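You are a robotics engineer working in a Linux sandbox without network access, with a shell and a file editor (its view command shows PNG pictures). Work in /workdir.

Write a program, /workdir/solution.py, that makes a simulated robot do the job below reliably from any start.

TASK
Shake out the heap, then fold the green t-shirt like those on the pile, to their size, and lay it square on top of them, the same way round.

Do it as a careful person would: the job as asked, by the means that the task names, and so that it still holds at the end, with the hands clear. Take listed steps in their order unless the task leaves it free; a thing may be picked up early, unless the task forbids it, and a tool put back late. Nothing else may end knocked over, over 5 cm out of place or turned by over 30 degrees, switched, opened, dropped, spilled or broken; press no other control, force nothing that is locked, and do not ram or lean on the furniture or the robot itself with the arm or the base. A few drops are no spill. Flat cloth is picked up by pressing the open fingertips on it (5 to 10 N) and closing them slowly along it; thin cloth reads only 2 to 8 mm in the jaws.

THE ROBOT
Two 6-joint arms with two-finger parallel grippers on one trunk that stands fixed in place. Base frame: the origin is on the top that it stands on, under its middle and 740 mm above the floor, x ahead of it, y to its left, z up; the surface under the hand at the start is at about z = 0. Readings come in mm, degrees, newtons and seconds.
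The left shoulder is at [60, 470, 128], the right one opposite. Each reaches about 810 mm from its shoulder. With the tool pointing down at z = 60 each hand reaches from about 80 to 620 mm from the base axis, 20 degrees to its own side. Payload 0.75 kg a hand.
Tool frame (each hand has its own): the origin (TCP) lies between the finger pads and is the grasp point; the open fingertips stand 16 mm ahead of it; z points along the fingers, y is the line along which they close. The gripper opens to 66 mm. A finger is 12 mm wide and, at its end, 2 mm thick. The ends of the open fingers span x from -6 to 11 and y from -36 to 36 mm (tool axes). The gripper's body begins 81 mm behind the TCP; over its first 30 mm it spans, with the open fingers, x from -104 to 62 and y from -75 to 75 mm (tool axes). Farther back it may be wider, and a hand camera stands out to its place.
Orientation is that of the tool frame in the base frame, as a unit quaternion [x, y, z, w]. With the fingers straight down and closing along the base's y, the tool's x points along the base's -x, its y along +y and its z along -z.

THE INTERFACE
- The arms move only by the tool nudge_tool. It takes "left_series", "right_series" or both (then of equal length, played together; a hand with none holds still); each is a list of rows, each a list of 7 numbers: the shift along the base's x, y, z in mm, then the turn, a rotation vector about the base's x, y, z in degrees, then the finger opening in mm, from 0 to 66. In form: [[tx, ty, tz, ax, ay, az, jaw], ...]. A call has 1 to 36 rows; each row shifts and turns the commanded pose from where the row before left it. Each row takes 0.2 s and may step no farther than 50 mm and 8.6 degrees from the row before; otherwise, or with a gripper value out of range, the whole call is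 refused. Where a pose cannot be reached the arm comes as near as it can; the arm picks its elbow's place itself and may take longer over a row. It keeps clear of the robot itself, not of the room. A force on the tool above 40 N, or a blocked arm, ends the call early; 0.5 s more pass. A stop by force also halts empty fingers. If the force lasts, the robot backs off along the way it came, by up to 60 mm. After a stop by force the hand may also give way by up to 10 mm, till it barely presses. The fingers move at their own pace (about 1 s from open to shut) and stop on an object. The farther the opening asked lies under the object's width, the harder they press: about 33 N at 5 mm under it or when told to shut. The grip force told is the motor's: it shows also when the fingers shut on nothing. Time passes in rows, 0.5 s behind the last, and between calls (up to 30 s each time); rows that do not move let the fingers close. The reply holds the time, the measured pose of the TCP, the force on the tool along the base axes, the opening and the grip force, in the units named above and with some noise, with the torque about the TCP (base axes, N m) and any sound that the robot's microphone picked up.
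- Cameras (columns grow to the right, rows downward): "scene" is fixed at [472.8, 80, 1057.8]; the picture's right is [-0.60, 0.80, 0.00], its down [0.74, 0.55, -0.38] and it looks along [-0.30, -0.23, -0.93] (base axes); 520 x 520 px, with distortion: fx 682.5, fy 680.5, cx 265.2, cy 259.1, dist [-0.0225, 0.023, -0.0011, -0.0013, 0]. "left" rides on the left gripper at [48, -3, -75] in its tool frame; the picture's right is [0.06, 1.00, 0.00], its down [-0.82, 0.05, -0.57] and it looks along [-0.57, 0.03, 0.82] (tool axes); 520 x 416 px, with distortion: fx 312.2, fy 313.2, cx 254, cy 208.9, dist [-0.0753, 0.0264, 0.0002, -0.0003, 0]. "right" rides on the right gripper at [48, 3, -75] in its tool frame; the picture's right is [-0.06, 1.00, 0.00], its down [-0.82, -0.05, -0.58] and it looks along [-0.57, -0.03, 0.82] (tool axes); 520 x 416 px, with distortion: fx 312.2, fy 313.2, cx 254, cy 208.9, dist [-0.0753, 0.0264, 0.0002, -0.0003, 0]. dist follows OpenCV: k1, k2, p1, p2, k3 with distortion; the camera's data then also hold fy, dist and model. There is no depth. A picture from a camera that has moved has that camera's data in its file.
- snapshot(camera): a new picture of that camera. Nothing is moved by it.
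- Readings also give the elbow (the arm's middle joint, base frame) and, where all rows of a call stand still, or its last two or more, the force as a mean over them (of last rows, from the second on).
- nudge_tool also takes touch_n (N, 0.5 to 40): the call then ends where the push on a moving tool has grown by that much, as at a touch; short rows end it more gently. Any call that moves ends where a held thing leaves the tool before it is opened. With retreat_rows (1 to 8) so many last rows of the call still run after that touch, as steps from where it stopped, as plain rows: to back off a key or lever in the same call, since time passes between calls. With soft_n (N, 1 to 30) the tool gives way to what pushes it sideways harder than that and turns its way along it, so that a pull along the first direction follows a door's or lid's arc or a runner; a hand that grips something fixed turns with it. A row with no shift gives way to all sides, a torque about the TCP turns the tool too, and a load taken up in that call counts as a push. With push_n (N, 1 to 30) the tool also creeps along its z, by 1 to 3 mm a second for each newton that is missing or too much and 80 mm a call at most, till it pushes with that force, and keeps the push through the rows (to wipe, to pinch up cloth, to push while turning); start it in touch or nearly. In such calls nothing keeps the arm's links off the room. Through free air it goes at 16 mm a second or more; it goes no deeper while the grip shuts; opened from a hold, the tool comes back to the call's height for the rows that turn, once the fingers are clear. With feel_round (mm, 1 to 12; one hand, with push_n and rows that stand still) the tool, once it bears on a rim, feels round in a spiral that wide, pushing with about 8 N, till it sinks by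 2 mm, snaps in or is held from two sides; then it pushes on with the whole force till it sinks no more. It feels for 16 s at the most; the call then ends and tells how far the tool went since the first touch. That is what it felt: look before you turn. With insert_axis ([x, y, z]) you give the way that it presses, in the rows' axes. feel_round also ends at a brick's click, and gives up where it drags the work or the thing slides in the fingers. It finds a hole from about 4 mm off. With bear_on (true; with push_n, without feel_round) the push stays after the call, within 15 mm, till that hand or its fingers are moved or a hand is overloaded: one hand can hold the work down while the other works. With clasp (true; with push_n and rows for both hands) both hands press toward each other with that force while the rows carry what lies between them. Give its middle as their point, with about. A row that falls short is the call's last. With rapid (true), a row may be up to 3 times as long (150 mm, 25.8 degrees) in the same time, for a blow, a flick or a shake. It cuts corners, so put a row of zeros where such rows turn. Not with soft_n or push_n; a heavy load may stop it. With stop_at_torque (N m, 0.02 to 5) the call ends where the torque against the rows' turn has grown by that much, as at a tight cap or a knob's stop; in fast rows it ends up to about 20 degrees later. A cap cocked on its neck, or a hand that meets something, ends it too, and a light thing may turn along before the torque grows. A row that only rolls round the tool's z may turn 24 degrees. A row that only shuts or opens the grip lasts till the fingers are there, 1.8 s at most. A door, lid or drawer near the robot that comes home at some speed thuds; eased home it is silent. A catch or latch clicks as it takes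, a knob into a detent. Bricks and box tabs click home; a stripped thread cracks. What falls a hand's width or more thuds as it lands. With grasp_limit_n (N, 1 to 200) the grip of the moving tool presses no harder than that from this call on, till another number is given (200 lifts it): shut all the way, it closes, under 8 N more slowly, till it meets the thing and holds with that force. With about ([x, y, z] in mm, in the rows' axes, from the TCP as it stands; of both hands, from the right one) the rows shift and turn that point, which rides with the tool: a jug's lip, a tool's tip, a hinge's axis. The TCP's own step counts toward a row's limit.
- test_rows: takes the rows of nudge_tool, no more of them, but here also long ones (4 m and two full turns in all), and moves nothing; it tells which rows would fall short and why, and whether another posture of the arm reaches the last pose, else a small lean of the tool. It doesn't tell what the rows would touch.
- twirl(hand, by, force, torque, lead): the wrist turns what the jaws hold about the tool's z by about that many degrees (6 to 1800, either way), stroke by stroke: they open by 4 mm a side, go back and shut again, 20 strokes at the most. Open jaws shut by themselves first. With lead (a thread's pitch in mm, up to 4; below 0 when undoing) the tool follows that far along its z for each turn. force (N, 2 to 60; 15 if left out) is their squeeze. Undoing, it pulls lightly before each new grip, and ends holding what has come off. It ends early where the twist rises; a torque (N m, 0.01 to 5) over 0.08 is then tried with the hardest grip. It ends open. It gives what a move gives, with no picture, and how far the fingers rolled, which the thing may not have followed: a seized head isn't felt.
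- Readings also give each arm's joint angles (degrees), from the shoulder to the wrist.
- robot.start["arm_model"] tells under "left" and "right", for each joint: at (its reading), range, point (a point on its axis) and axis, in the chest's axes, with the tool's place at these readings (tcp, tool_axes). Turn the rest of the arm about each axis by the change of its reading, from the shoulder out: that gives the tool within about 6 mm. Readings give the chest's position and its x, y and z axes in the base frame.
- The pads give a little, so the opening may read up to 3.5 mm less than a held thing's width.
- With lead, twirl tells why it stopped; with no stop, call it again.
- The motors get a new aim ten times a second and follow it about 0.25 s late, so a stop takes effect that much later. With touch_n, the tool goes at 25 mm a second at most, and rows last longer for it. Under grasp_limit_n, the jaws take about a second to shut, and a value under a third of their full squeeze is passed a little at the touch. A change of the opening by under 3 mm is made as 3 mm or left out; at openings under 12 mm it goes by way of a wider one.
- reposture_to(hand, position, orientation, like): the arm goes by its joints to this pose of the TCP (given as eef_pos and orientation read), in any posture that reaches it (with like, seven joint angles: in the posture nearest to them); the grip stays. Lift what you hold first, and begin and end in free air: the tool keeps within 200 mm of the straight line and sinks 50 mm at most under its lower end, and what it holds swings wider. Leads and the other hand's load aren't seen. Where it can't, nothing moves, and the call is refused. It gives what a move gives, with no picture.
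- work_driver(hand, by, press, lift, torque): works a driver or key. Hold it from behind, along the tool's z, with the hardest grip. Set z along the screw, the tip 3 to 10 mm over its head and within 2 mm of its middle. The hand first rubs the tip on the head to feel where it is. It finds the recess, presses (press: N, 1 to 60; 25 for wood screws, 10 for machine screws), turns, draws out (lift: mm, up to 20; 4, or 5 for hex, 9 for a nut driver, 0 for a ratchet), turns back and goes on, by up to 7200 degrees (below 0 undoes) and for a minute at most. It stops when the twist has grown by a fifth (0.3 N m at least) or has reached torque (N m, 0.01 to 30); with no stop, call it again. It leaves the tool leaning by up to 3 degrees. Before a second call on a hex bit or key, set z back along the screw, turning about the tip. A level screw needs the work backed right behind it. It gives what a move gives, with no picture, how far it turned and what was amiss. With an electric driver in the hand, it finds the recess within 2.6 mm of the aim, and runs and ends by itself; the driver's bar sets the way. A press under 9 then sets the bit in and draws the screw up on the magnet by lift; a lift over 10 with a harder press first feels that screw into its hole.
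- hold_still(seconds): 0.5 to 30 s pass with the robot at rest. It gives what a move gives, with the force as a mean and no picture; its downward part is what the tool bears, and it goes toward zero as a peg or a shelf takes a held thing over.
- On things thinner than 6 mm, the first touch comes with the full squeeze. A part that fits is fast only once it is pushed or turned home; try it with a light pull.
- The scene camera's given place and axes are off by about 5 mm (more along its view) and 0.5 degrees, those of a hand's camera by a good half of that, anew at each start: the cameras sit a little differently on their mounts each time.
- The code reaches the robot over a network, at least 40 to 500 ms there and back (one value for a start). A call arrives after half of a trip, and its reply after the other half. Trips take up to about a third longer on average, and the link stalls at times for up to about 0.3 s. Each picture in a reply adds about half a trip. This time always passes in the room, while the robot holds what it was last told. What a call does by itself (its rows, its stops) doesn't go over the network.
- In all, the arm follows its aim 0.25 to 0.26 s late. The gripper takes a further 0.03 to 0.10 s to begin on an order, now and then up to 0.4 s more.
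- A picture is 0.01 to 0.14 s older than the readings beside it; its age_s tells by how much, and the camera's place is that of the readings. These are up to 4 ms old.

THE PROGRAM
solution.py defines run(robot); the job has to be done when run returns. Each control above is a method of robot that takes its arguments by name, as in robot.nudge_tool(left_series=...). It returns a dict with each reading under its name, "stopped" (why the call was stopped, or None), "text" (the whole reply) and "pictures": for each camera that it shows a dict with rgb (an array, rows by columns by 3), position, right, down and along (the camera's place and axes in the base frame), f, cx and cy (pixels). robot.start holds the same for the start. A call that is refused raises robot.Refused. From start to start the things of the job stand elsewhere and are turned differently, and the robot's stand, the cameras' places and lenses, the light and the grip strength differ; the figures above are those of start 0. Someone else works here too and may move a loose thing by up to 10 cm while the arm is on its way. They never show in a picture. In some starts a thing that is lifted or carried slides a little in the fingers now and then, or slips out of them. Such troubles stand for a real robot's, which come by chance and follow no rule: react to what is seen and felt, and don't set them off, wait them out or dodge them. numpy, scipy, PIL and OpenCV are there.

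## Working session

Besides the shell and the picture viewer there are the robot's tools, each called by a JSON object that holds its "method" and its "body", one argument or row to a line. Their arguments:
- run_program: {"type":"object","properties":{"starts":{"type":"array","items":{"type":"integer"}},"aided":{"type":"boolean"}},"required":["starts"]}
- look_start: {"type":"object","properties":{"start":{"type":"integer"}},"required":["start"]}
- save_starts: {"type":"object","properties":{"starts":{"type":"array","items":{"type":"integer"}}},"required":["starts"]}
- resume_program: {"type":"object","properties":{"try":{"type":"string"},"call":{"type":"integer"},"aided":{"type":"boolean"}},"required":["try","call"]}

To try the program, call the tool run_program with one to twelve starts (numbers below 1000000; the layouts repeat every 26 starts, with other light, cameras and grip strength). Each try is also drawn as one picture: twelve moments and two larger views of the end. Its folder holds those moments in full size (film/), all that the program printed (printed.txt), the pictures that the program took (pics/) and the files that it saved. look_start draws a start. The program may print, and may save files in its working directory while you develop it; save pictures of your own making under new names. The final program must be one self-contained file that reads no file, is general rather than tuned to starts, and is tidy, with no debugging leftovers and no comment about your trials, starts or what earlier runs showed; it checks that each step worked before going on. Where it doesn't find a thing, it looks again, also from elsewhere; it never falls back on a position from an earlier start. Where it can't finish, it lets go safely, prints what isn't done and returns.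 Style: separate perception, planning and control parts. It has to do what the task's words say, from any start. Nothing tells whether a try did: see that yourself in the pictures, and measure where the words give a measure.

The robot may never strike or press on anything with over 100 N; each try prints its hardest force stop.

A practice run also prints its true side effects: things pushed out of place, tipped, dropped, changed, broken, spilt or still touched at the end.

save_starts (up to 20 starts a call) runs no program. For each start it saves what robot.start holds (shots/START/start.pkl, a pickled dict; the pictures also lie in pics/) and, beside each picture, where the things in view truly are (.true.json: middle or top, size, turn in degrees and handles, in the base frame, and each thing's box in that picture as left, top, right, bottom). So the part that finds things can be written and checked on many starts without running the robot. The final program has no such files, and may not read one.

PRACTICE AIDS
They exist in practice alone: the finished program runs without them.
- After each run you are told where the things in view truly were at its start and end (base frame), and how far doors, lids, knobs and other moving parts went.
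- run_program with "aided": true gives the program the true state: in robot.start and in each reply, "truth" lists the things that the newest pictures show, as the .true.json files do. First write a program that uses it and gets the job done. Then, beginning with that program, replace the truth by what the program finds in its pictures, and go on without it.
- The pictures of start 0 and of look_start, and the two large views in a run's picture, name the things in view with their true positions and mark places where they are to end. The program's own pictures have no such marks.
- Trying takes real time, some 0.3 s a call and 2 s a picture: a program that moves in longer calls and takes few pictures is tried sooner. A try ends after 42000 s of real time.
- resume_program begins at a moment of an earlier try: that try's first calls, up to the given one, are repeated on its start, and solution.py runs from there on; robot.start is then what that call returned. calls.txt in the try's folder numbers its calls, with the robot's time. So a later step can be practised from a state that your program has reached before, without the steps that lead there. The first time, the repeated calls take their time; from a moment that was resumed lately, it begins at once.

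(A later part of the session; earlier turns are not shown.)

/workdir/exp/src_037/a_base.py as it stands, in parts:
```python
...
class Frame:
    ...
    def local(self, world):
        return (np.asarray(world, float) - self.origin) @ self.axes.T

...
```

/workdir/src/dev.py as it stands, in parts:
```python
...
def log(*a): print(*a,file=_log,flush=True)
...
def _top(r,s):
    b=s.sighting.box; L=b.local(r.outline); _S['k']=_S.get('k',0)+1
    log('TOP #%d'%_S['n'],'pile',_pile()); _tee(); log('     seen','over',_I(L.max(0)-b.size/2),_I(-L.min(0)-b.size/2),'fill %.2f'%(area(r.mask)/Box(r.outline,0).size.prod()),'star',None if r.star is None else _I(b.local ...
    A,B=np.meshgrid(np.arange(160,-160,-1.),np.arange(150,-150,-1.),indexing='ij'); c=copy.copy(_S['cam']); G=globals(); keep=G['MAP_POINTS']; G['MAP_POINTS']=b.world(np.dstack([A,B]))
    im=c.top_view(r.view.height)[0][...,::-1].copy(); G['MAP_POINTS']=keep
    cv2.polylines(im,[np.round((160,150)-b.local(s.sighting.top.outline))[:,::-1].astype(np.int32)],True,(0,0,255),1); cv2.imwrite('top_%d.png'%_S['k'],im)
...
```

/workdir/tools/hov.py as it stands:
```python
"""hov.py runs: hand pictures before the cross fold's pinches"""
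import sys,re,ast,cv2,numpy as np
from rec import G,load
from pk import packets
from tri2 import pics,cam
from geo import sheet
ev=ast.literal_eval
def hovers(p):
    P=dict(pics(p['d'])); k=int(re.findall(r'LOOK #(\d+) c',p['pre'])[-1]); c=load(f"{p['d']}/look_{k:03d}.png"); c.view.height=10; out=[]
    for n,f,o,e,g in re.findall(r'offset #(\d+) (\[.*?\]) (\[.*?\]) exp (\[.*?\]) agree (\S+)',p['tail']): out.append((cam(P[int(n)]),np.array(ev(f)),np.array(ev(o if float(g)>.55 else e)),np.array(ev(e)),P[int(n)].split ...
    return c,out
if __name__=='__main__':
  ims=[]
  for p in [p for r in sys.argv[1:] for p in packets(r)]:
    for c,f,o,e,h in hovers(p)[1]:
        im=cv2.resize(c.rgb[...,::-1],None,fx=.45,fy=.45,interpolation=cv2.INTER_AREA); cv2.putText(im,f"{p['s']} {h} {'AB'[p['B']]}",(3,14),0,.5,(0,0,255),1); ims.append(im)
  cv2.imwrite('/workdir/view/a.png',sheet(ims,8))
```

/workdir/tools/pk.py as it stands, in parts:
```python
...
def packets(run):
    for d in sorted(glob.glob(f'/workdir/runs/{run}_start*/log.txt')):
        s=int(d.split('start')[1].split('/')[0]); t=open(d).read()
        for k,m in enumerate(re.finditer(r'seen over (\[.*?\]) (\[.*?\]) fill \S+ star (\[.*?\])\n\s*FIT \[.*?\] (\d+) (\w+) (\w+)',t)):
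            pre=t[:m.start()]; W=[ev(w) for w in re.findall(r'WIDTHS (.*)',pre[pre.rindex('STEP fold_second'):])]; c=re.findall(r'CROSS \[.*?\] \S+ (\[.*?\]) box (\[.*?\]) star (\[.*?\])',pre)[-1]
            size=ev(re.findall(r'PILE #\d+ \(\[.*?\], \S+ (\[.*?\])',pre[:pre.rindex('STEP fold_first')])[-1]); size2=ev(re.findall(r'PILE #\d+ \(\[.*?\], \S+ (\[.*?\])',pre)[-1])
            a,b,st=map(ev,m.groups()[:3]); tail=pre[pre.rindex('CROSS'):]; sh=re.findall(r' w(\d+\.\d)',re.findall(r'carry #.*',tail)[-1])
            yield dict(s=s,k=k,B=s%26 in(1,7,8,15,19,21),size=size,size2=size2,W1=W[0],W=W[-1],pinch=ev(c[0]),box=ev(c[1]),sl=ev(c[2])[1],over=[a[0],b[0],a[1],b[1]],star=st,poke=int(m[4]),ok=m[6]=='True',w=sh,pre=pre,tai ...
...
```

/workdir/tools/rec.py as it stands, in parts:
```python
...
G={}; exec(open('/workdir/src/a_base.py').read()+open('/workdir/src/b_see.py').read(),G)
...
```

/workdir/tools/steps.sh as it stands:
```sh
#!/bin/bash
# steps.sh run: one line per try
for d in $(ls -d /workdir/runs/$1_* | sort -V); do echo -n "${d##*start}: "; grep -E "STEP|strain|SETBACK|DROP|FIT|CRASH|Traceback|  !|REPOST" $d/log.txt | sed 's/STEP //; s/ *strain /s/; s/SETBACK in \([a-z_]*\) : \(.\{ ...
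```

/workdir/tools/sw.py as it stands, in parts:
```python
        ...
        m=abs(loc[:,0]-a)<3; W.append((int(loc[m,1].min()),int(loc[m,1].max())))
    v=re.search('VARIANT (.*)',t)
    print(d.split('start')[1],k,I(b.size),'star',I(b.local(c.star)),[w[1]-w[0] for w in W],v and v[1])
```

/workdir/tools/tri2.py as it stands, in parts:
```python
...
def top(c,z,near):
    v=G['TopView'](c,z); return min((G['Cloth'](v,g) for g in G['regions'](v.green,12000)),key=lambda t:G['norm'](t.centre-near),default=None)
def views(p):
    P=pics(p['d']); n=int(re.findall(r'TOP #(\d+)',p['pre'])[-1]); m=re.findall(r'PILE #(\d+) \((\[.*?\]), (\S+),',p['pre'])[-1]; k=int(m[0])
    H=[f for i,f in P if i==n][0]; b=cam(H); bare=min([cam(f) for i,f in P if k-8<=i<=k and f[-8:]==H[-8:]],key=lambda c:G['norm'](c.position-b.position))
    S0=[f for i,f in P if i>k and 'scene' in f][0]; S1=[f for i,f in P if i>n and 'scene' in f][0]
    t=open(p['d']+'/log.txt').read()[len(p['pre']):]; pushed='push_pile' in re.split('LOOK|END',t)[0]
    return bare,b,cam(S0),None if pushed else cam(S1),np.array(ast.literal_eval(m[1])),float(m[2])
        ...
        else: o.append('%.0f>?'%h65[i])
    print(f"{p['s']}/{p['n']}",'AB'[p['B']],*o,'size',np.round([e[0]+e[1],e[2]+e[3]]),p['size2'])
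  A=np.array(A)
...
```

```bash
cd /workdir/tools; export OMP_NUM_THREADS=1; ./steps.sh 038; python3 pk.py 038; python3 fit2.py 038
```

```text
304766: S F1 s-9 s3 F2 stack push_pile   FIT [-2, 2] 13 True False !check_pile(the shirt does not lie neatl)  OFF D C S F1 s19 s14 F2 stack   FIT [1, -1] 14 True False !check_pile(the shirt does not lie neatl)  OFF push_pile 

327029: S S F1 s-4 s5 F2 stack   FIT [3, 4] 11 True True 

331952: S F1 s-1 s11 F2 stack push_pile   FIT [4, -3] 15 True False !check_pile(the shirt does not lie neatl)  OFF D C S F1 s2 s12 F2 stack   FIT [4, 2] 15 True False !check_pile(the shirt does not lie neatl)  OFF push_pile 

333845: S F1 s1 s6 F2 stack   FIT [0, -1] 10 True True 

339276: S F1 s2 s3 F2 stack   FIT [-4, -4] 8 True True 

340721: S S F1 s3 s10 F2 stack   FIT [4, 1] 13 True False !check_pile(the shirt does not lie neatl)  OFF D D D D C C S 

347121: S F1 s4 s6 F2 stack !pinch(the fingers did not get the )  D D D D C C D D 

348615: S F1 s10 s6 F2 stack   FIT [1, 4] 16 True False !check_pile(the shirt does not lie neatl)  OFF D C C S F1 s4 s11 F2 

356095: S S F1 s-1 s2 F2 stack push_pile   FIT [3, -10] 17 True False !check_pile(the shirt does not lie neatl)  OFF D D D C short10 S F1 s9 s53 s51 s20 F2 push_pile 

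356707: S F1 s-1 s6 F2 stack push_pile   FIT [-4, -5] 11 True True push_pile 

383682: S S F1 s-1 F2 stack push_pile   FIT [-5, 3] 11 True True push_pile 

384611: S F1 s2 s5 F2 stack   FIT [0, 5] 11 True False !check_pile(the shirt does not lie neatl)  OFF D C C S F1 s13 s61 s59 !trial_pull(the fingers caught a layer t)  S F1 s18 s49 s50 !trial_pull(the fingers caught a layer t)  S 

304766/1 A 20 [218,182] [220,181] [180,176,168,166,172] [47,-53] 0 [7.0,5.8] [1,8,19,14] [29,11] 13 NO
304766/3 A 20 [220,181] [224,181] [184,178,176,178,184] [53,-47] -6 [6.0,6.1] [7,4,14,18] [38,12] 14 NO
331952/1 A 10 [217,179] [217,179] [154,146,150,152,160] [52,-48] 4 [5.3,5.9] [13,-9,9,19] [41,1] 15 NO
331952/3 A 10 [217,179] [216,179] [186,155,151,152,159] [51,-49] 2 [7.3,6.6] [13,-7,19,14] [39,-20] 15 NO
333845/1 A 5 [219,182] [223,184] [170,164,163,160,163] [50,-50] -4 [5.1,4.8] [-5,1,1,4] [26,-1] 10 ok
339276/1 A 2 [219,181] [220,182] [171,167,159,151,157] [48,-52] -4 [6.4,5.5] [1,13,-1,13] [43,-8] 8 ok
340721/1 A 17 [218,182] [219,179] [178,174,176,176,180] [57,-43] -12 [6.3,6.1] [15,-8,14,12] [44,17] 13 NO
356095/1 A 25 [219,181] [218,180] [176,165,157,158,161] [49,-51] 4 [6.3,5.9] [9,-5,1,33] [30,-8] 17 NO
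356707/1 A 13 [219,185] [221,182] [174,172,172,170,172] [59,-41] -17 [5.0,6.2] [0,13,0,17] [36,14] 11 ok
383682/1 A 0 [223,182] [220,181] [178,174,168,164,168] [45,-55] 1 [6.8,5.4] [-3,18,12,2] [24,15] 11 ok
327029/1 B 1 [221,187] [221,187] [166,154,150,154,168] [52,-48] -1 [6.1,5.4] [11,-6,15,-5] [57,-1] 11 ok
348615/1 B 7 [221,182] [218,181] [168,166,166,166,176] [54,-46] -4 [5.7,3.6] [4,-1,21,6] [42,19] 16 NO
384611/1 B 19 [218,178] [217,179] [154,162,170,178,186] [53,-47] -7 [6.2,5.4] [6,5,21,5] [38,12] 11 NO
339276/1 2 up 3 ax -1 ax0 -0 bx 1 L 14 W 12 fill 85 foot 183 True
327029/1 1 up 1 ax -1 ax0 -0 bx 2 L 3 W 10 fill 87 foot 145 True
304766/1 20 up 3 ax 0 ax0 -1 bx 2 L 6 W 33 fill 85 foot 232 False
304766/3 20 up 1 ax 0 ax0 -1 bx 2 L 12 W 31 fill 86 foot 222 False
356707/1 13 up -2 ax -3 ax0 -1 bx -10 L 6 W 19 fill 86 foot 215 True
333845/1 5 up 0 ax -2 ax0 -0 bx -1 L -6 W 5 fill 91 foot 210 True
384611/1 19 up -2 ax -2 ax0 -0 bx 1 L 9 W 27 fill 87 foot 149 False
356095/1 25 up -4 ax -2 ax0 -0 bx -6 L 3 W 35 fill 80 foot 246 False
340721/1 17 up 4 ax 3 ax0 1 bx 2 L 5 W 25 fill 89 foot 162 False
348615/1 7 up 4 ax 3 ax0 -0 bx 5 L 2 W 27 fill 84 foot 139 False
331952/1 10 up -4 ax -4 ax0 -1 bx -0 L 4 W 28 fill 84 foot 220 False
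383682/1 0 up 6 ax 8 ax0 1 bx 4 L 9 W 10 fill 91 foot 270 True
331952/3 10 up -11 ax -13 ax0 -0 bx -10 L 8 W 22 fill 82 foot 224 False
```

View /workdir/view/b.png

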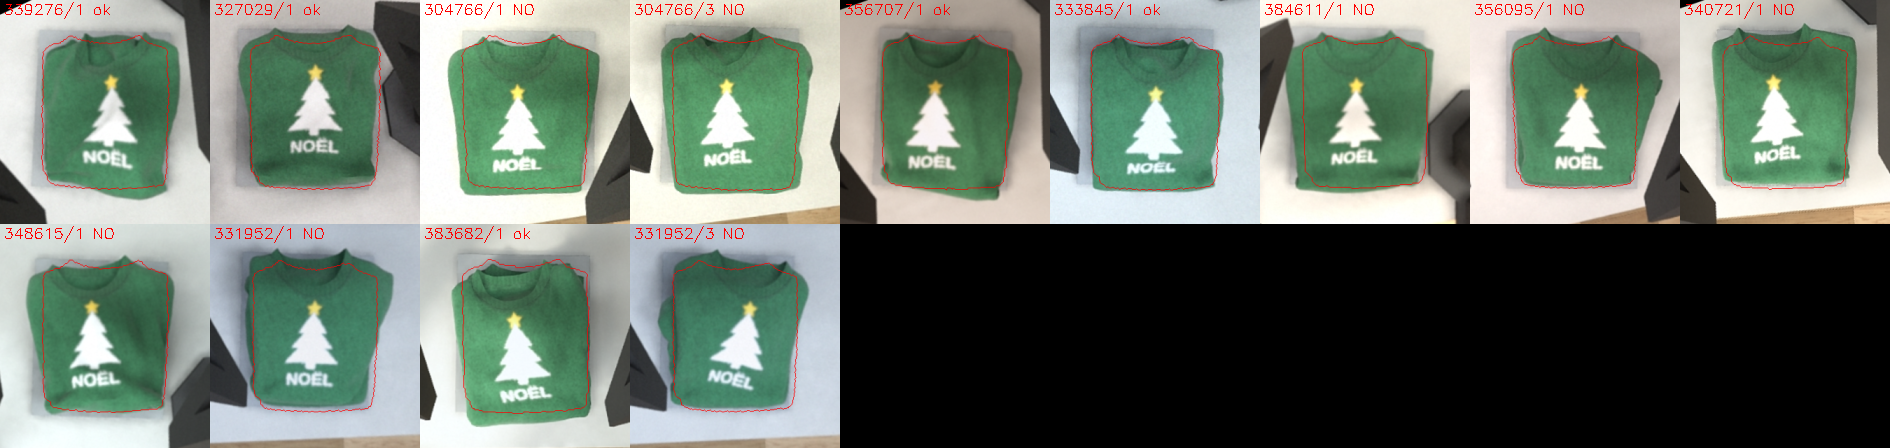

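```bash
cd /workdir/tools; ./steps.sh 036 | grep . | sed 's/!check_pile([^)]*)//g; s/FIT \[[^]]*\] [0-9]* True//g' | cut -c1-420; grep -h "^END" -B3 ../runs/036*/log.txt | grep -o " t[0-9.]* w[0-9]*" | tail -12 | tr '\n' ';'; echo; sed -n '/STEP stack/,/STEP recover/p' ../runs/038_start347121/log.txt | cut -c1-220 | tail -32; cat ../src/d_move.py
```

```text
118063: S F1 s-3 s4 F2 stack    True DROP forced reject   OFF D D C C S F1 s-4 s-3 F2 stack    False   OFF D D D D C C C D D C C C S !pinch(the fingers did not get the )  S S F1 s-0 s23 F2 stack    False   OFF D D 
138318: VARIANT _DROP=('stack','right') S F1 s1 s10 F2 stack DROP ('right',) !carry(the cloth slipped out of the)  D D S S S S C S S F1 s13 s18 F2 stack    False   OFF D C C S F1 s-3 s46 s2 F2 stack    True 
139823: VARIANT _DROP=('F2','left') S F1 s4 s7 F2 stack    False   OFF  !play(stopped in row 4 (right hand)  OFF D D S S C short3 short19 C short10 S S F1 s-1 s3 F2 !folded_so_far(a side did not fold straight)  C short14 C C D D D D C S F1 s2 s29 s27 s20 F2 !folded_so_far(a side did not fold straight)  C C C D C F1 s5 s6 F2 stack    False   OFF short26 D 
140338: VARIANT _DROP=('stack','right') S F1 s-4 s6 F2 stack push_pile push_pile    False   OFF D D C C C S S F1 s-1 s58 s41 s4 F2 stack DROP ('right',) !carry(the cloth slipped out of the)  D D D D C C C C C S F1 s11 s13 F2 stack    True push_pile 
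142466: VARIANT _DROP=('F1','left') S F1 s3 DROP ('left',) !carry(the cloth slipped out of the)  D D D C C S F1 s-6 s4 F2 stack    True 
143769: VARIANT _DROP=('stack','right') S F1 s3 s6 F2 stack DROP ('right',) !carry(the cloth slipped out of the)  D C C S F1 s14 s16 F2 stack    True 
145213: S S F1 s-9 s-0 F2 stack push_pile    False DROP forced reject   OFF D D S C C S S F1 s-18 s-5 F2 stack    True push_pile 
151107: S F1 s-5 s8 F2 stack    True DROP forced reject   OFF D D D C S F1 s2 s16 F2 stack    True 
168299: VARIANT _DROP=('h_sleeves','right') S DROP ('right',) !carry(the cloth slipped out of the)  C S F1 s1 s3 F2 stack    False   OFF D D C S  !play(stopped in row 14 (right han)  S  !play(stopped in row 1 (left hand))  D D D D C S F1 s1 s4 F2 !folded_so_far(a side did not fold straight)  D S F1 s7 s60 s4 F2 stack    True 
189382: S F1 s-2 s3 F2 stack    True DROP forced reject   OFF D D S F1 s0 s2 F2 stack    True 
192193: VARIANT _DROP=('stack','right') S F1 s-2 s4 F2 stack DROP ('right',) !carry(the cloth slipped out of the)  D C C C S F1 s8 s51 s50 !trial_pull(the fingers caught a layer t)  F1 s-0 s17 F2 stack    False   OFF D C C S S F1 s19 s27 F2 stack    True 
193949: VARIANT _DROP=('F2','left') S S F1 s3 s57 s56 s11 F2 stack    True 
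 t1538.8 w10047; t1395.7 w10288; t1195.1 w8185; t708.5 w5210;
PILE close [41, -235] 8.1 true None
LOOK #66 centre [263, 77] area 71652 print 4784 star [260, -66] diag 439
     WIDTHS [176, 174, 172, 168, 168]
CROSS [264, 79] 90.0 [42, -58] box [422, 176] star [-145, 4]
PLAN_STACKING ([264, 79], 90.0, 0) [42, -58] ([48, -232], 10.1, [219, 181])
    blocked left 13 [172, -260, 318] -1
    blocked left 22 [-15, -293, 70] -4
    blocked left 23 [-30, -296, 73] -7
  plan cost 33033.0 cpu 1.9 ('l', [222, 79, 165, 0, -44], [-30, -296, -155, 48, 49]) ('r', [322, 79, 15, 0, 22], [-50, -184, 115, -12, -1])
  plan cost 149.1 cpu 2.1 ('l', [322, 79, -180, 0, 44], [-50, -184, -125, -24, 61]) ('r', [222, 79, 0, 0, 22], [-30, -296, 115, 48, 34])
PLAN_STACKING ([264, 79], 90.0, 0) [42, -58] ([48, -232], 10.1, [219, 181])
    blocked left 13 [172, -260, 318] -1
    blocked left 22 [-15, -293, 70] -4
    blocked left 23 [-30, -296, 73] -7
  plan cost 33033.0 cpu 1.9 ('l', [222, 79, 165, 0, -44], [-30, -296, -155, 48, 49]) ('r', [322, 79, 15, 0, 22], [-50, -184, 115, -12, -1])
  plan cost 149.1 cpu 2.2 ('l', [322, 79, -180, 0, 44], [-50, -184, -125, -24, 61]) ('r', [222, 79, 0, 0, 22], [-30, -296, 115, 48, 34])
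  offset #69 [347, 79] [-14, 10] exp [-3, 6] agree 1.00 
  offset #70 [197, 79] [8, -3] exp [-4, -9] agree 0.94 
settle #72 t192.3 w1187 | l [342,70,4] c[340,64,11,-180,0,44] F[-8,9,3] w65.5 | r [211,84,7] c[213,79,12,0,0,22] F[0,11,5] w65.9
press #73 t193.6 w1202 | l [340,70,4] c[340,64,11,-180,0,44] F[10,-6,8] w65.5 | r [211,85,7] c[213,79,12,0,0,22] F[0,8,6] w65.9
  shut #74 t196.3 w1236 | l [338,71,4] c[340,64,11,-180,0,44] F[8,-3,12] w2.2/30 | r [215,85,6] c[213,79,12,0,0,22] F[-2,0,10] w5.9/24
settle #77 t201.5 w1302 | l [343,69,2] c[350,67,11,-180,0,44] F[-10,9,4] w65.9
press #78 t202.8 w1315 | l [344,69,2] c[350,67,11,-180,0,44] F[9,-8,9] w65.9
  shut #79 t204.7 w1339 | l [346,73,2] c[350,67,11,-180,0,44] F[4,-1,7] w0.0/23
settle #82 t209.8 w1403 | l [355,67,22] c[355,67,11,-180,0,44] F[-22,19,8] w65.9
press #83 t211.1 w1419 | l [352,69,3] c[355,67,11,-180,0,44] F[11,-8,10] w65.5
  shut #84 t213.0 w1444 | l [352,74,2] c[355,67,11,-180,0,44] F[8,-4,11] w0.0/26
settle #86 t216.8 w1491 | l [359,67,29] c[358,68,11,-180,0,44] F[-14,11,9] w65.9
press #87 t218.2 w1507 | l [354,71,3] c[358,68,11,-180,0,44] F[10,-7,8] w65.5
  shut #88 t220.1 w1531 | l [355,75,2] c[358,68,11,-180,0,44] F[9,-4,10] w0.0/26
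SETBACK in pinch : the fingers did not get the cloth
STEP recover

# ----------------------------------------------------------------------------- control

OPEN, EMPTY, RELEASE = 66.0, 1.0, 12.0  # openings: the widest, the most that empty fingers read, what frees the cloth
PRESS, FULL_GRIP = 7.0, 200             # newtons: on the cloth for a pinch; the grip limit that is none
MOST_ROWS, MOST_LAG = 36, 36


class Hands:
    """Moves the hands and keeps track of what they were last told."""

    def __init__(self, robot, planner):
        self.robot, self.planner, self.reading = robot, planner, robot.start
        self.aim = {hand: self.pose(hand) for hand in HANDS}
        self.jaw = {hand: OPEN for hand in HANDS}

    def pose(self, hand):
        axes = Rotation.from_quat([self.reading[hand + "_orientation"]]).as_matrix()
        return poses_of(self.reading[hand + "_eef_pos"] + TIP * axes[:, :, 2], axes)[0]

    def holds(self, hand):
        return self.jaw[hand] == 0 and self.reading[hand + "_grip_width"] > EMPTY

    def strain(self):
        """By how much the hands are nearer together than they were told to be."""
        return norm(np.subtract(*self.aim.values())[:3]) - norm(np.subtract(*map(self.pose, HANDS))[:3])

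    def camera(self, name):
        return Camera(self.robot.snapshot(camera=name)["pictures"][name], name in HANDS)

    def rows(self, hand, poses):
        poses = np.vstack([self.aim[hand], poses])
        axes = axes_of(poses)
        turns = Rotation.from_matrix(axes[1:] @ np.swapaxes(axes[:-1], 1, 2)).as_rotvec(degrees=True)
        shifts = np.diff(poses[:, :3] - TIP * axes[:, :, 2], axis=0)
        return np.c_[shifts, turns, np.full(len(shifts), self.jaw[hand])].tolist()

    def play(self, poses, **options):
        """Sends one row for each pose. A hand that falls short of one goes on from there, and catches up by degrees."""
        while any(map(len, poses.values())):
            series = {hand + "_series": self.rows(hand, way[:MOST_ROWS]) for hand, way in poses.items()}
            self.reading = self.robot.nudge_tool(**series, **options)
            if self.reading["stopped"]:
                self.aim.update({hand: self.pose(hand) for hand in poses})
                raise Setback(self.reading["stopped"])
            shortfalls = re.findall(r"(left|right) hand out of reach\D*(\d+).*?short by ([\d.]+)", self.reading["text"])
            done = min((int(row) for _, row, _ in shortfalls), default=MOST_ROWS)
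            self.aim.update({hand: way[:done][-1] for hand, way in poses.items()})
            poses = {hand: way[done:] for hand, way in poses.items()}
            for hand, _, gap in shortfalls:
                miss = self.pose(hand) - self.aim[hand]
                miss = np.r_[float(gap) * unit(miss[:3]), wrap(miss[3:])]
                made_up = np.arange(1, len(poses[hand]) + 1) / max(norm(miss[:3]) / 3, norm(miss[3:]) / 0.6, 1)
                self.aim[hand] = self.aim[hand] + miss
                poses[hand] = poses[hand] + miss * np.maximum(1 - made_up, 0)[:, None]
            if any(float(gap) > 40 for _, _, gap in shortfalls):
                raise Setback("a pose was out of reach")

    def move(self, waypoints, step=44.0, **options):
        """Goes through the waypoints together, by this many mm a row at most."""
        ways = {hand: np.vstack([self.aim[hand], way]) for hand, way in waypoints.items()}
        lengths = []
        for way in ways.values():
            way[:, 3] = np.unwrap(way[:, 3], period=360)
            axes = Rotation.from_matrix(axes_of(way))
            turns = np.degrees((axes[1:] * axes[:-1].inv()).magnitude())
            lengths += [norm(np.diff(way[:, :3], axis=0)) / step, turns / 7.5]
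        clock = np.r_[0, np.cumsum(np.max(lengths, axis=0) + 1e-6)]
        ticks = np.linspace(0, clock[-1], int(clock[-1]) + 2)[1:]
        self.play({hand: np.transpose([np.interp(ticks, clock, column) for column in way.T])
                   for hand, way in ways.items()}, **options)

    def settle(self, goals):
        """Makes up for what the soft joints leave the fingertips short of their goals."""
        errors = {hand: goal[:2] - self.pose(hand)[:2] for hand, goal in goals.items()}
        if max(map(norm, errors.values())) > 3:
            self.move({hand: shifted(self.aim[hand], np.clip(error, -12, 12)) for hand, error in errors.items()})

    def unwind(self, hand):
        """Takes a hand to its resting place by its joints, if its arm is not in the posture that is planned with."""
        rest = self.planner.rest(hand)
        joints = np.insert(self.planner.arms[hand].solve([self.pose(hand), rest])[0], 2, 0, axis=1)
        joints[:, ::2] *= -SIDE[hand]  # the left arm reads as the mirror image of the right one
        planned, resting = joints
        if abs(planned - self.reading[hand + "_joint angles"]).max() > 90:
            self.get_clear([hand])
            axes = axes_of(rest)[0]
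            position, orientation = rest[:3] - TIP * axes[:, 2], Rotation.from_matrix(axes).as_quat()
            self.reading = self.robot.reposture_to(hand=hand, position=position.tolist(),
                                                   orientation=orientation.tolist(), like=resting.tolist())
            self.aim[hand] = self.pose(hand) if self.reading["stopped"] else rest

    def travel(self, goals):
        """Takes the hands to these poses through free air."""
        for hand in goals:
            self.unwind(hand)
        goals = {h: goal for h, goal in goals.items() if norm(goal[:3] - self.aim[h][:3]) > 1
                 or norm(wrap(goal[3:] - self.aim[h][3:])) > 1}
        self.jaw.update({hand: OPEN for hand in goals if not self.holds(hand)})
        for route in self.planner.routes(self.aim, goals):
            self.move(route)

    def rest(self, **others):
        """Takes the hands out of the scene camera's view, but for those that are given another pose."""
        self.travel({hand: others.get(hand, self.planner.rest(hand)) for hand in HANDS})
        for hand in set(HANDS) - set(others):
            astray = self.aim[hand] - self.pose(hand)
            if norm(astray[:3]) > 18 or norm(wrap(astray[3:])) > 5:
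                self.aim[hand] = shifted(self.pose(hand), (0, 0, 7))

    def work_jaws(self, jaws, rows=1, **options):
        self.jaw.update(jaws)
        self.play({hand: np.tile(self.aim[hand], (rows, 1)) for hand in jaws}, **options)

    def press(self, jaws):
        """Lets the open fingertips sink until they bear on the cloth."""
        for _ in range(4):
            before = {hand: self.pose(hand)[2] for hand in jaws}
            self.work_jaws(jaws, rows=2, push_n=PRESS)
            if all(self.reading[h + "_ft_force"][2] > PRESS or before[h] - self.pose(h)[2] < 1 for h in jaws):
                return

    def touch(self, poses, jaws):
        """Sets the open fingertips down at these poses and presses them on."""
        goals = {hand: shifted(pose, (0, 0, 3) - 7 * axes_of(pose)[0, :, 2]) for hand, pose in poses.items()}
        self.jaw.update(jaws)
        self.move({hand: [shifted(goal, (0, 0, 25)), goal] for hand, goal in goals.items()}, step=14)
        self.settle(goals)
        self.press(jaws)

    def ease(self, hands):
        """Takes note of how far pressing has moved the fingertips."""
        for hand in hands:
            pointing = axes_of(self.aim[hand])[0, :, 2]
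            self.aim[hand] = shifted(self.aim[hand], pointing * ((self.pose(hand) - self.aim[hand])[:3] @ pointing))

    def pinch(self, poses, holds):
        """Shuts the fingertips on the cloth, and again a little farther on where they caught too little."""
        waiting = list(poses)
        for attempt in range(4):
            jaws = {hand: holds[hand].jaw for hand in waiting}
            if attempt:
                self.work_jaws(jaws)
            self.touch({hand: shifted(poses[hand], 6 * attempt * holds[hand].inward) for hand in waiting}, jaws)
            self.work_jaws(dict.fromkeys(waiting, 0), push_n=PRESS)
            self.ease(waiting)
            waiting = [hand for hand in waiting if not self.holds(hand)
                       or attempt < 2 and self.reading[hand + "_grip_width"] < holds[hand].thinnest]
            if not waiting:
                return
        raise Setback("the fingers did not get the cloth")

    def loosen(self, hand, force):
        """Eases a grip to this force for a moment."""
        try:
            self.work_jaws({hand: 0}, rows=4, grasp_limit_n=force)
        finally:
            self.work_jaws({hand: 0}, grasp_limit_n=FULL_GRIP)

    def check_grips(self, hands):
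        if not all(map(self.holds, hands)):
            raise Setback("the cloth slipped out of the fingers")

    def carry(self, waypoints, step=30.0):
        self.check_grips(waypoints)
        self.move(waypoints, step)
        self.check_grips(waypoints)

    def steer(self, goals):
        """Carries the cloth to these poses, making up for what the soft joints leave the hands short."""
        for _ in range(3):
            lags = {hand: np.clip(self.aim[hand][:3] - self.pose(hand)[:3], -MOST_LAG, MOST_LAG) for hand in goals}
            self.carry({hand: shifted(goal, lags[hand]) for hand, goal in goals.items()})
            if all(norm(goal[:3] - self.pose(hand)[:3]) < 5 for hand, goal in goals.items()):
                return

    def shake(self, times):
        stroke = np.array([-1, -1, 0, 0] * times)[:, None] * (0, 0, SHAKE_DEPTH, 0, 0, 0)
        self.play({hand: self.aim[hand] + stroke for hand in filter(self.holds, HANDS)}, rapid=True)

    def let_go(self, retreats):
        self.work_jaws({hand: self.reading[hand + "_grip_width"] + RELEASE for hand in retreats})
        self.move(retreats, step=20)

    def get_clear(self, hands=HANDS):
        """Sets down whatever is still held, opens the fingers and raises them off the cloth."""
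        for hand in filter(self.holds, hands):
            low = np.tile(self.aim[hand], (12, 1))
            low[:, 2] = np.linspace(low[0, 2], min(low[0, 2], 40), len(low))
            slack = self.planner.slack(hand, low)[0]
            with suppress(Setback):
                self.move({hand: low[np.logical_and.accumulate(slack >= min(slack[0], 0))]})
        for hand in hands:
            if self.jaw[hand] == 0:
                with suppress(Setback):
                    self.work_jaws({hand: 30})
            if self.aim[hand][2] < APPROACH:
                homeward = unit(self.planner.arms[hand].shoulder[:2] - self.aim[hand][:2])
                raised = [shifted(self.aim[hand], at(back * homeward, APPROACH - self.aim[hand][2]))
                          for back in (0, 25, -25, 50, -50)]
                with suppress(Setback):
                    self.move({hand: max(raised, key=lambda pose: min(self.planner.slack(hand, pose)[0][0], 20))})
```

```bash
cd /workdir/tools; cat > _c.py <<'E'
import glob,re
n=0
for f in sorted(glob.glob('/workdir/runs/0[23]*_start*/log.txt')):
    t=open(f).read(); s=int(f.split('start')[1].split('/')[0]); run=f.split('/')[3][:3]
    if run<'026': continue
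    for m in re.finditer(r'CROSS (\[.*?\]) \S+ (\[.*?\]) box (\[.*?\]).*?\n((?:(?!STEP|CROSS|carry).*\n)*)',t):
        sh=re.findall(r'shut #.*',m[4])
        if not sh: continue
        n+=1
        if len(sh)>1:
            o={}
            for l in sh:
                for h,x,tilt,w in re.findall(r'\| ([lr]) \[(\d+),\S+ c\[\S+,(-?\d+)\] \S+ w(\S+?)/',l): o.setdefault(h,[]).append(f'{x}:{w}')
            print(run,s,'AB'[s%26 in(1,7,8,15,19,21)],m[1],m[2],m[3],re.findall(r'offset #\d+ \[.*?\] (\[.*?\]) exp (\[.*?\])',m[4]),o)
print(n)
E
python3 _c.py | tr -d "'"; grep -h "stopped in" ../runs/03[5-8]*/log.txt | cut -c1-260
```

```text
029 7167 A [217, -103] [61, -44] [434, 193] [([-6, -10], [-8, -9]), ([-8, -2], [-8, -2])] {l: [162:3.6, 157:4.6], r: [267:6.4]}
036 118063 A [229, -88] [55, -45] [430, 189] [([8, -1], [8, 5]), ([4, 16], [2, 10])] {l: [167:3.9, 163:3.4, 156:4.7], r: [261:7.0]}
036 168299 B [252, 126] [66, -63] [436, 208] [([-23, -3], [-13, -3]), ([-25, 18], [-23, 16])] {l: [345:5.9], r: [215:4.2, 208:7.3]}
037 205402 A [236, -82] [41, -59] [435, 183] [([18, 8], [6, 10]), ([9, 3], [3, 3])] {l: [176:6.1], r: [284:4.1, 294:4.4]}
037 227791 A [212, -133] [57, -43] [461, 179] [([8, 1], [9, 1]), ([5, -4], [-4, -3])] {l: [152:6.2], r: [247:4.3, 257:5.2]}
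038 347121 B [264, 79] [42, -58] [422, 176] [([-14, 10], [-3, 6]), ([8, -3], [-4, -9])] {l: [338:2.2, 346:0.0, 352:0.0, 355:0.0], r: [215:5.9]}
038 348615 B [273, 84] [54, -46] [430, 178] [([-4, -3], [-3, -3]), ([4, -4], [-4, -4])] {l: [320:6.1], r: [216:4.0, 208:3.8, 202:6.7]}
105
     ! stopped in row 16 (left hand): the held thing left the tool; the commanded pose is now the measured one
SETBACK in play : stopped in row 16 (left hand): the held thing left the tool; the commanded pose is now the measured one
     ! stopped in row 4 (right hand): the held thing left the tool; the commanded pose is now the measured one
SETBACK in play : stopped in row 4 (right hand): the held thing left the tool; the commanded pose is now the measured one
     ! stopped in row 14 (right hand): the held thing left the tool; the commanded pose is now the measured one
SETBACK in play : stopped in row 14 (right hand): the held thing left the tool; the commanded pose is now the measured one
     ! stopped in row 1 (left hand): the force on the tool passed its limit at 46 N (the readings are from after the stop); the commanded pose is now the measured one
SETBACK in play : stopped in row 1 (left hand): the force on the tool passed its limit at 46 N (the readings are from after the stop); the commanded pose is now the measured one
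```

```bash
cd /workdir/tools; export OMP_NUM_THREADS=1; cat wid.py; python3 wid.py 035 036 037 038 | cut -c1-200
```

```text
"""wid.py runs: first side, second line and resulting widths"""
import sys,glob,re,ast,numpy as np
from rec import G,load
np.set_printoptions(suppress=True,linewidth=200)
A=[]; ev=ast.literal_eval
for run in sys.argv[1:]:
    for d in sorted(glob.glob(f'/workdir/runs/{run}_start*')):
        t=open(d+'/log.txt').read()
        for m in re.finditer(r'STEP fold_second_side\n.*?LOOK #(\d+) c',t,re.S):
            pre=t[:m.start()]; post=re.split('STEP (?:recover|check_pile|push)',t[m.end():])[0]; W=[ev(w) for w in re.findall(r'WIDTHS (.*)',post)]
            if len(W)<2: continue
            k=re.findall(r'LOOK #(\d+) c',pre)[-1]; k2=re.findall(r'LOOK #(\d+) c',post)[0]; f1=pre[pre.rindex('STEP fold_first'):]
            size=ev(re.findall(r'PILE #\d+ \(\[.*?\], \S+ (\[.*?\])',pre)[-1])
            c=load(f'{d}/look_{int(m[1]):03d}.png'); e=c.long_edge(-90,-1); K=c.collar(e.angle); a=e.local(c.star)[1]-10; neck=e.local(K)[:,1].mean() if K else a
            hem=e.local(c.extreme(G['unit'](e.across-1.3*e.along)))[1]-152
            line=lambda mid,sp: 0.7*(mid+size[1]/2+sp)+0.6*(size[1]/2+sp)+3
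            c2=load(f'{d}/look_{int(k2):03d}.png'); e2=c2.long_edge(-90,-1); K2=c2.collar(e2.angle); n2=e2.local(K2)[:,1].mean() if K2 else e2.local(c2.star)[1]-10
            c0=load(f'{d}/look_{int(k):03d}.png'); E=c0.ends()
            if not E: continue
            H,C=E; K0=c0.collar(C.angle); tips=[C.local(c0.extreme(C.along,C.world((82,s*54)),38)) for s in(1,-1)]
            s=[float(x) for x in re.findall(r'strain (\S+)',f1)]
            A.append([size[1],pre.count('STEP hang')>1,max(s)-s[0]>24,tips[0][1],tips[1][1],tips[1][0],-C.local(H.origin)[0],hem,a,neck,n2,line(hem,-2),line(neck,-3),*W[1]])
            print(run,d.split('start')[1].rjust(6),np.round(A[-1]).astype(int))
A=np.array(A,float); np.save('/tmp/wid.npy',A)
print('size redo loosen tipL tipR tipX hemback | hem star neck neck2 | lineH lineS | W'); print(A.mean(0).round(1),A.std(0).round(1),np.corrcoef(A.T)[9].round(2),np.corrcoef(A.T)[-1].round(2),sep='\n')
035  15557 [183   0   1  39 -62  82 139  85  76  71  87 179 168 174 170 170 172 178]
035    237 [180   0   0  50 -56  72 163  92  94 100 103 182 186 183 183 180 181 183]
035  27437 [178   1   0  38 -66  81 126  93  81  82  81 181 172 182 176 166 164 170]
035  42522 [179   0   0  41 -61  67 148  82  76  82  88 174 173 172 168 166 166 172]
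035  53056 [179   0   0  35 -67  53 152  82  69  80  79 174 171 169 165 165 164 165]
035  54905 [182   0   1  27 -74  66 120 107 100 102 118 194 189 200 190 182 180 198]
035  59808 [182   0   0  45 -54  51 156  89  91  95  95 181 184 184 185 183 181 182]
035  61953 [180   1   0  51 -48  87 180  97 102 110 120 185 193 190 184 180 176 190]
035  70872 [178   0   1  31 -68  66 106  96  83  77  73 184 168 186 170 158 158 156]
035  71290 [181   1   0  41 -66  79 133 103  77  75  89 190 169 188 182 174 174 178]
035  73057 [186   0   0  48 -58  86 140  93  83  87  86 186 181 190 185 179 178 179]
035  91381 [182   1   0  41 -60  72 134  87  83  88  99 180 179 176 176 172 174 174]
036 118063 [186   0   0  41 -60  78 114 103  89  84  96 193 179 194 182 182 184 188]
036 118063 [187   1   0  51 -54  84 188  90  94 102  95 185 192 174 185 179 183 185]
036 118063 [185   1   0  52 -54  81 182  90  82  91  97 184 183 198 194 194 190 190]
036 138318 [182   0   0  35 -67  61 152  96  80  82  86 186 175 192 186 180 173 175]
036 138318 [182   1   0  61 -47  70 198  96  96 108 116 186 193 186 182 182 190 206]
036 138318 [182   1   1  48 -57  83 154  89  76  85  85 181 177 187 183 177 177 183]
036 139823 [183   0   0  43 -66  65 144  90  83  80  82 182 174 184 180 176 172 172]
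036 139823 [183   1   0  53 -44  76 247  99  97 111 126 189 196 180 201 205 197 205]
036 140338 [181   0   0  45 -61  74 151  92  85  83  88 182 175 185 179 171 169 167]
036 140338 [182   1   1  52 -55  80 140  87  82  88  84 180 179 185 177 173 167 167]
036 140338 [182   1   0  51 -49  66 147  79  96 114 119 174 197 178 182 182 190 196]
036 142466 [182   1   0  49 -50  64 175  90  78  91  83 182 181 188 178 172 170 170]
036 143769 [182   0   0  38 -68  74 173  91  87  82  93 182 175 178 176 172 174 180]
036 143769 [181   1   0  57 -49  88 170  73  91 100 111 169 187 168 168 172 178 198]
036 145213 [182   1   0  44 -60  67 163 102  76  80  81 190 174 182 168 156 154 160]
036 145213 [183   1   0  54 -52  77 199  94  78  89  83 185 180 182 174 160 154 162]
036 151107 [181   0   0  44 -63  61 137  95  79  78  81 184 171 191 181 177 175 179]
036 151107 [181   1   0  42 -61  71 187  71  81  94 102 168 182 172 172 172 176 190]
036 168299 [189   1   0  45 -60  68 216  79  96 104 117 178 195 175 189 197 201 209]
036 168299 [191   1   1  52 -53  66 163  82 102 108 107 182 199  88 184 182 184 196]
036 189382 [181   0   0  41 -64  77 159  88  76  76  86 179 170 180 172 168 168 172]
036 189382 [180   1   0  51 -52  84 150  90  83  92  94 180 180 174 170 164 172 184]
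036 192193 [188   0   0  43 -64  77 172  89  87  83  94 185 179 196 186 184 192 198]
036 192193 [189   1   0  61 -36  86 181  95 111 122 125 190 208 173 186 198 202 208]
036 192193 [191   1   0  51 -54  81 183  96  80  89  96 192 185 194 190 182 176 188]
036 193949 [181   1   1  43 -64  70 144  96  86  78  88 185 171 184 174 170 170 180]
037 202301 [182   0   0  44 -62  72 122  82  73  75  77 176 170 176 172 168 166 172]
037 205402 [187   1   0  41 -64  79 148  90  75  81  85 185 177 182 176 172 172 172]
037 227791 [181   0   1  38 -66  49 166  74  84  96  88 170 184 174 172 172 172 168]
037 228577 [180   0   0  56 -50  70 161  87  96 104 100 178 189 183 183 179 179 185]
037 238365 [186   0   0  50 -56  80 163 102  86  85  88 193 180 180 174 174 176 182]
037 246870 [177   0   1  47 -59  74 148  76  88  92  74 168 178 166 154 152 150 154]
037 251530 [185   0   0  48 -54  75 161  91  87  92  98 185 184 186 182 182 178 178]
037 263030 [183   0   0  41 -58  66 141  90  74  76  79 182 171 182 178 176 176 178]
037 267073 [188   0   0  46 -61  72 206  76  96  97 112 176 189 176 176 178 188 202]
037 280496 [181   0   0  47 -60  72 134  84  84  84  94 177 175 168 166 170 174 184]
037 280793 [178   1   0  38 -65  80 136  82  88  98 110 174 183 166 160 168 174 190]
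037 297938 [187   0   0  25 -73  63 141  81  81  85  82 179 180 172 166 170 174 178]
038 304766 [182   0   0  49 -58  69 182  92  83  94  92 183 183 180 176 168 166 172]
038 304766 [181   1   0  64 -40  83 173  88  81 104 110 179 189 184 178 176 178 184]
038 327029 [187   1   0  43 -62  71 148  88  80  78  81 183 175 166 154 150 154 168]
038 331952 [179   0   0  51 -55  87 133  61  83  90  80 159 178 154 146 150 152 160]
038 331952 [179   1   0  54 -53  83 162 110  80  83  76 194 173 186 155 151 152 159]
038 333845 [182   0   0  50 -57  83 159  88  87  85  75 180 177 170 164 163 160 163]
038 339276 [181   0   0  45 -57  73 127  91  75  78  70 182 171 171 167 159 151 157]
038 340721 [182   1   0  44 -62  84 156  90  83  84  99 181 177 178 174 176 176 180]
038 347121 [181   0   0  50 -54  63 147  85  69  69  74 178 165 176 174 172 168 168]
038 348615 [182   0   0  36 -55  64 130  88  84  83  90 180 176 168 166 166 166 176]
038 356095 [181   1   0  44 -59  84 184  92  80  80  78 182 173 177 166 156 158 161]
038 356707 [185   0   0  51 -54  62 143  88  99  97  96 183 187 174 172 172 170 172]
038 383682 [182   1   0  49 -55  85 154  89  81  87  86 181 178 178 174 168 164 168]
038 384611 [178   0   0  44 -62  56 144  74  82  86  97 168 175 154 162 170 178 186]
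size redo loosen tipL tipR tipX hemback | hem star neck neck2 | lineH lineS | W
[182.6   0.5   0.1  45.8 -58.1  73.3 157.1  88.8  84.8  89.1  92.6 181.3 180.1 178.  175.3 172.8 173.1 178.9]
[ 3.2  0.5  0.3  7.3  7.1  9.3 25.1  8.7  8.5 11.2 13.6  6.6  8.5 14.6 10.  10.8 11.6 13.3]
[ 0.22  0.35 -0.02  0.51  0.61  0.1   0.53 -0.1   0.85  1.    0.84 -0.02  0.97 -0.16  0.4   0.55  0.6   0.65]
[ 0.46  0.24 -0.1   0.24  0.3   0.08  0.45 -0.01  0.65  0.65  0.88  0.13  0.71 -0.01  0.61  0.81  0.92  1.  ]
```

```bash
cd /workdir/tools; export OMP_NUM_THREADS=1; cat > open.py <<'E'
"""open.py runs: half widths of strip and packet, from the print's axis"""
import sys,re,ast,cv2,pickle,numpy as np
from rec import G,load
from pk import packets
from tri2 import views,top
from hov import hovers
np.set_printoptions(suppress=True,linewidth=200)
def prof(t):
    f=G['Frame'](t.star,G['heading'](t.star-G['MAP_POINTS'][t.print].mean(0))); L=f.local(t.outline)
    return [(s*L[(L[:,0]>a)&(L[:,0]<b),1]).max() for a,b in((-10,60),(-80,-40),(-135,-105)) for s in(1,-1)]
A=[]
for p in [p for r in sys.argv[1:] for p in packets(r)]:
    h0,h1,s0,s1,c,a=views(p); b0=top(h0,38,c); t=top(h1,65,c); s=hovers(p)[0]; v=re.findall('VARIANT (.*)',p['pre'])
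    W=G['Box'](t.outline,a).size[1]-G['Box'](b0.outline,a).size[1]
    A.append([p['B'],p['n']>1,*prof(s),*prof(t),W,*prof(b0)[:2]]); print(f"{p['s']}/{p['n']}".rjust(9),str(p['s']%26).rjust(2),np.round(A[-1]).astype(int),p['w'],re.sub('_\\w+=[^;]*;?','',v[0]) if v else '')
A=np.array(A,float); np.save('/tmp/open.npy',A); print(A.mean(0).round(1),A.std(0).round(1),*np.corrcoef(A.T)[[8,9,14]].round(2),sep='\n')
E
python3 open.py 035 036 037 038 | tr -d "'"
```

```text
  15557/1  9 [  0   0  84  97  79  95  77  94  92 117  83 112  77  96  28  91  91] [6.5, 6.5] 
    237/1  3 [  0   0  78 105  77 105  76 104  85 113  78 104  71  91  19  88  90] [6.8, 6.2] 
  27437/1  7 [  1   0  87  85  82  84  85  79 111  82 100  83  89  77  14  87  88] [7.3, 6.8] 
  42522/1 12 [  0   0  87  87  84  84  85  82  94 109  90  96  82  85  25  90  88] [5.8, 5.5] 
  53056/1 16 [  0   0  96  74  93  74  90  75 104  95  91  85  82  78  21  88  90] [5.3, 6.1] 
  54905/1 19 [  1   0  83 120  75 107  75 107  82 114  84 106  91  95  15  93  89] [6.3, 5.9] 
  59808/1  8 [  1   0  81 107  78 106  80 102 102 100 100 103  89  98  30  93  88] [6.2, 6.0] 
  61953/1 21 [  1   0  74 124  75 102  80 101  79 126  78 122  77 117  23  91  88] [6.3, 5.1] 
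  70872/1 22 [  0   0  78  84  78  83  79  80 117  80 103  81  98  72  16  89  90] [6.2, 4.3] 
  71290/1 24 [  0   0  90  92  84  92  86  90  96 100  92  93  89  91  15  89  93] [6.1, 6.3] 
  73057/1 23 [  0   0  86  95  83  97  83  97 102 102  99  99  92 103  18  93  93] [5.4, 4.8] 
  91381/1 17 [  0   0  77 100  74 100  74 100  90 121  83 106  76  93  33  88  89] [5.3, 6.3] 
 118063/1 23 [  0   0  88 104  83 104  83 100  96 120  97 119  93 104  32  94  93] [6.0, 5.7] 
 118063/3 23 [  0   1  87 102  83 102  81  99 101 124  94 117  92 103  38  93  93] [4.4, 2.6] 
 118063/5 23 [  0   1  99  98  93  99  93 102 121 101 115  96 113  93  35  93  93] [6.2, 4.7] 
 138318/1 24 [  0   0  91 115  84 111  83 104  93 130  88 125  80 109  43  89  93] [5.9, 5.2] 
 138318/3 24 [  0   1  92  91  89  89  89  88  86 110  92 102  96  94  12  89  93] [6.3, 6.3] 
 139823/1 21 [  1   0  81  93  80  94  80  96  91  94  93 105  85  96  16  92  89] [6.3, 6.3] 
 139823/4 21 [  1   1  80 130  79 124  79 126  94 147  88 142  90 131  58  93  89] [6.9, 3.3] 
 140338/1 16 [  0   0  78  94  75  95  74  97  83 137  79 122  80 103  38  90  91] [6.5, 6.8] 
 140338/3 16 [  0   1  84 114  86 107  88  99  98 124  94 114  91 101  40  91  90] [7.2, 6.8] 
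 142466/1 12 [  0   0  86  84  86  84  86  86  97 101  96  95  93  85  16  92  91] [6.6, 6.4] 
 143769/1 15 [  1   0  87 113  83  97  85  93 102 103  94  99  90  94  24  90  91] [6.7, 6.6] 
 145213/1  3 [  0   0  84  80  85  74  89  70 109 113  92 104  83  85  37  92  91] [6.8, 5.4] 
 145213/3  3 [ 0  1 88 80 84 74 89 71 98 98 98 95 99 83 15 91 91] [6.5, 6.8] 
 151107/1 21 [  1   0  90  90  86  90  87  90 115  74 105  89  95  97  18  91  89] [5.5, 5.8] 
 151107/3 21 [  1   1  89 104  83  97  80  92 116  81 114  90  98  94  23  92  89] [4.8, 5.3] 
 168299/1  1 [  1   0  90 118  92 112  92 107 129  99 117 103 109 110  34  95  96] [5.3, 6.8] 
 168299/3  1 [  1   1  88 110  83 104  82 100 123  90 109 108  93 105  21  94  96] [6.2, 5.5] 
 189382/1 24 [  0   0  87  87  83  86  85  86 104  95  97  91  86  85  18  88  93] [6.3, 5.7] 
 189382/3 24 [  0   1  91  96  82  92  79  88  92 112  82 103  80  94  24  88  93] [6.9, 6.3] 
 192193/1  1 [  1   0  88 126  85 125  84 117  97 134  92 147  85 133  47  95  96] [6.2, 4.3] 
 192193/3  1 [  1   1  92  99  85  94  84  98  97 101  90 101  88 102   9  94  95] [5.9, 5.9] 
 193949/1 15 [  1   0  80 102  76  96  77  93  80 120  80 104  79  95  18  90  91] [6.3, 6.8] 
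 202301/1 21 [  1   0  87  88  81  87  82  87  94 116  90 102  88  94  27  92  89] [5.9, 3.5] 
 205402/1  2 [  0   0  93  82  90  83  94  81 101  86  95  85  92  94   4  91  95] [6.0, 4.1] 
 227791/1  5 [  0   0  78  93  79  95  75  98  94 112  85 104  76 103  24  92  91] [5.9, 4.5] 
 228577/1 11 [  0   0  78 109  78 104  78 101  94 107  83 106  80 100  14  87 102] [6.5, 6.8] 
 238365/1 23 [  0   0  91  92  86  92  84  90 113  94 105  85  94  83  22  94  93] [5.9, 5.1] 
 246870/1  0 [  0   0  76  80  73  78  75  78  90 103  81  93  80  84  13  89  90] [5.8, 6.1] 
 251530/1  6 [  0   0  84 105  73 108  72 111  81 145  72 138  70 120  44  90  92] [5.3, 4.9] 
 263030/1 14 [  0   0  95  88  89  90  88  89 105  81  96  87  90  74   8  89  91] [6.5, 4.9] 
 267073/1  1 [  1   0  85 119  81 111  80  99  98 105  91 102  88  99  13  95  95] [6.5, 5.0] 
 280496/1  8 [  1   0  79 105  78  99  79  94 101  95  91  89  92  86  16  92  88] [4.5, 5.9] 
 280793/1 19 [  1   0  85 109  76 101  75  95 108  96 101  95  84  95  29  91  86] [6.2, 5.3] 
 297938/1  4 [  0   0  88  91  86  91  82  89 111  92  96  91  88  88  20  90  93] [5.6, 6.7] 
 304766/1 20 [  0   0  90  86  81  85  82  86  98 116  88 105  83  91  33  90  92] [7.0, 5.8] 
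 304766/3 20 [  0   1  83 102  80 100  79  97  92 121  87 111  80 106  31  90  92] [6.0, 6.1] 
 327029/1  1 [  1   0  83  88  79  79  78  74 109  88  98  86  91  83  10  94  93] [6.1, 5.4] 
 331952/1 10 [  0   0  86  78  82  74  77  75  99 107  93  92  83  82  28  91  89] [5.3, 5.9] 
 331952/3 10 [  0   1  85  79  76  81  70  85 115  75 122  74  91  79  22  91  89] [7.3, 6.6] 
 333845/1  5 [ 0  0 78 86 75 86 77 85 94 95 90 93 86 86  5 93 91] [5.1, 4.8] 
 339276/1  2 [ 0  0 79 80 75 79 82 75 98 96 93 92 93 76 12 89 93] [6.4, 5.5] 
 340721/1 17 [  0   0  82 102  77  99  78  99  84 120  80 112  79 100  25  89  90] [6.3, 6.1] 
 348615/1  7 [  1   0  87  95  74  95  70  95  91 117  85 105  72  98  27  89  91] [5.7, 3.6] 
 356095/1 25 [  0   0  83  80  81  79  80  77 101 114  90  94  84  78  35  90  90] [6.3, 5.9] 
 356707/1 13 [  0   0  71 105  69 104  70 102  78 122  75 112  71 102  19  90  92] [5.0, 6.2] 
 383682/1  0 [  0   0  89  83  83  82  85  84  85 105  84 101  85  94  10  90  91] [6.8, 5.4] 
 384611/1 19 [  1   0  84 102  81  99  80  96  99 106  92 103  82  92  27  92  88] [6.2, 5.4] 
[  0.4   0.2  85.   97.   81.2  94.3  81.3  92.5  98.5 106.4  92.4 101.9  86.7  94.6  23.6  90.9  91.3]
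[ 0.5  0.4  5.6 13.3  5.2 11.7  5.6 11.2 11.2 16.2 10.1 14.1  8.4 12.3 11.   2.   2.7]
[ 0.16  0.19  0.48 -0.16  0.55 -0.16  0.44 -0.22  1.   -0.67  0.91 -0.5   0.71 -0.29 -0.01  0.31  0.11]
[-0.11  0.02 -0.29  0.49 -0.32  0.52 -0.29  0.55 -0.67  1.   -0.68  0.89 -0.51  0.68  0.69  0.    0.06]
[ 0.01  0.18  0.01  0.44 -0.01  0.51 -0.09  0.51 -0.01  0.69 -0.07  0.7  -0.13  0.58  1.    0.15 -0.1 ]
```

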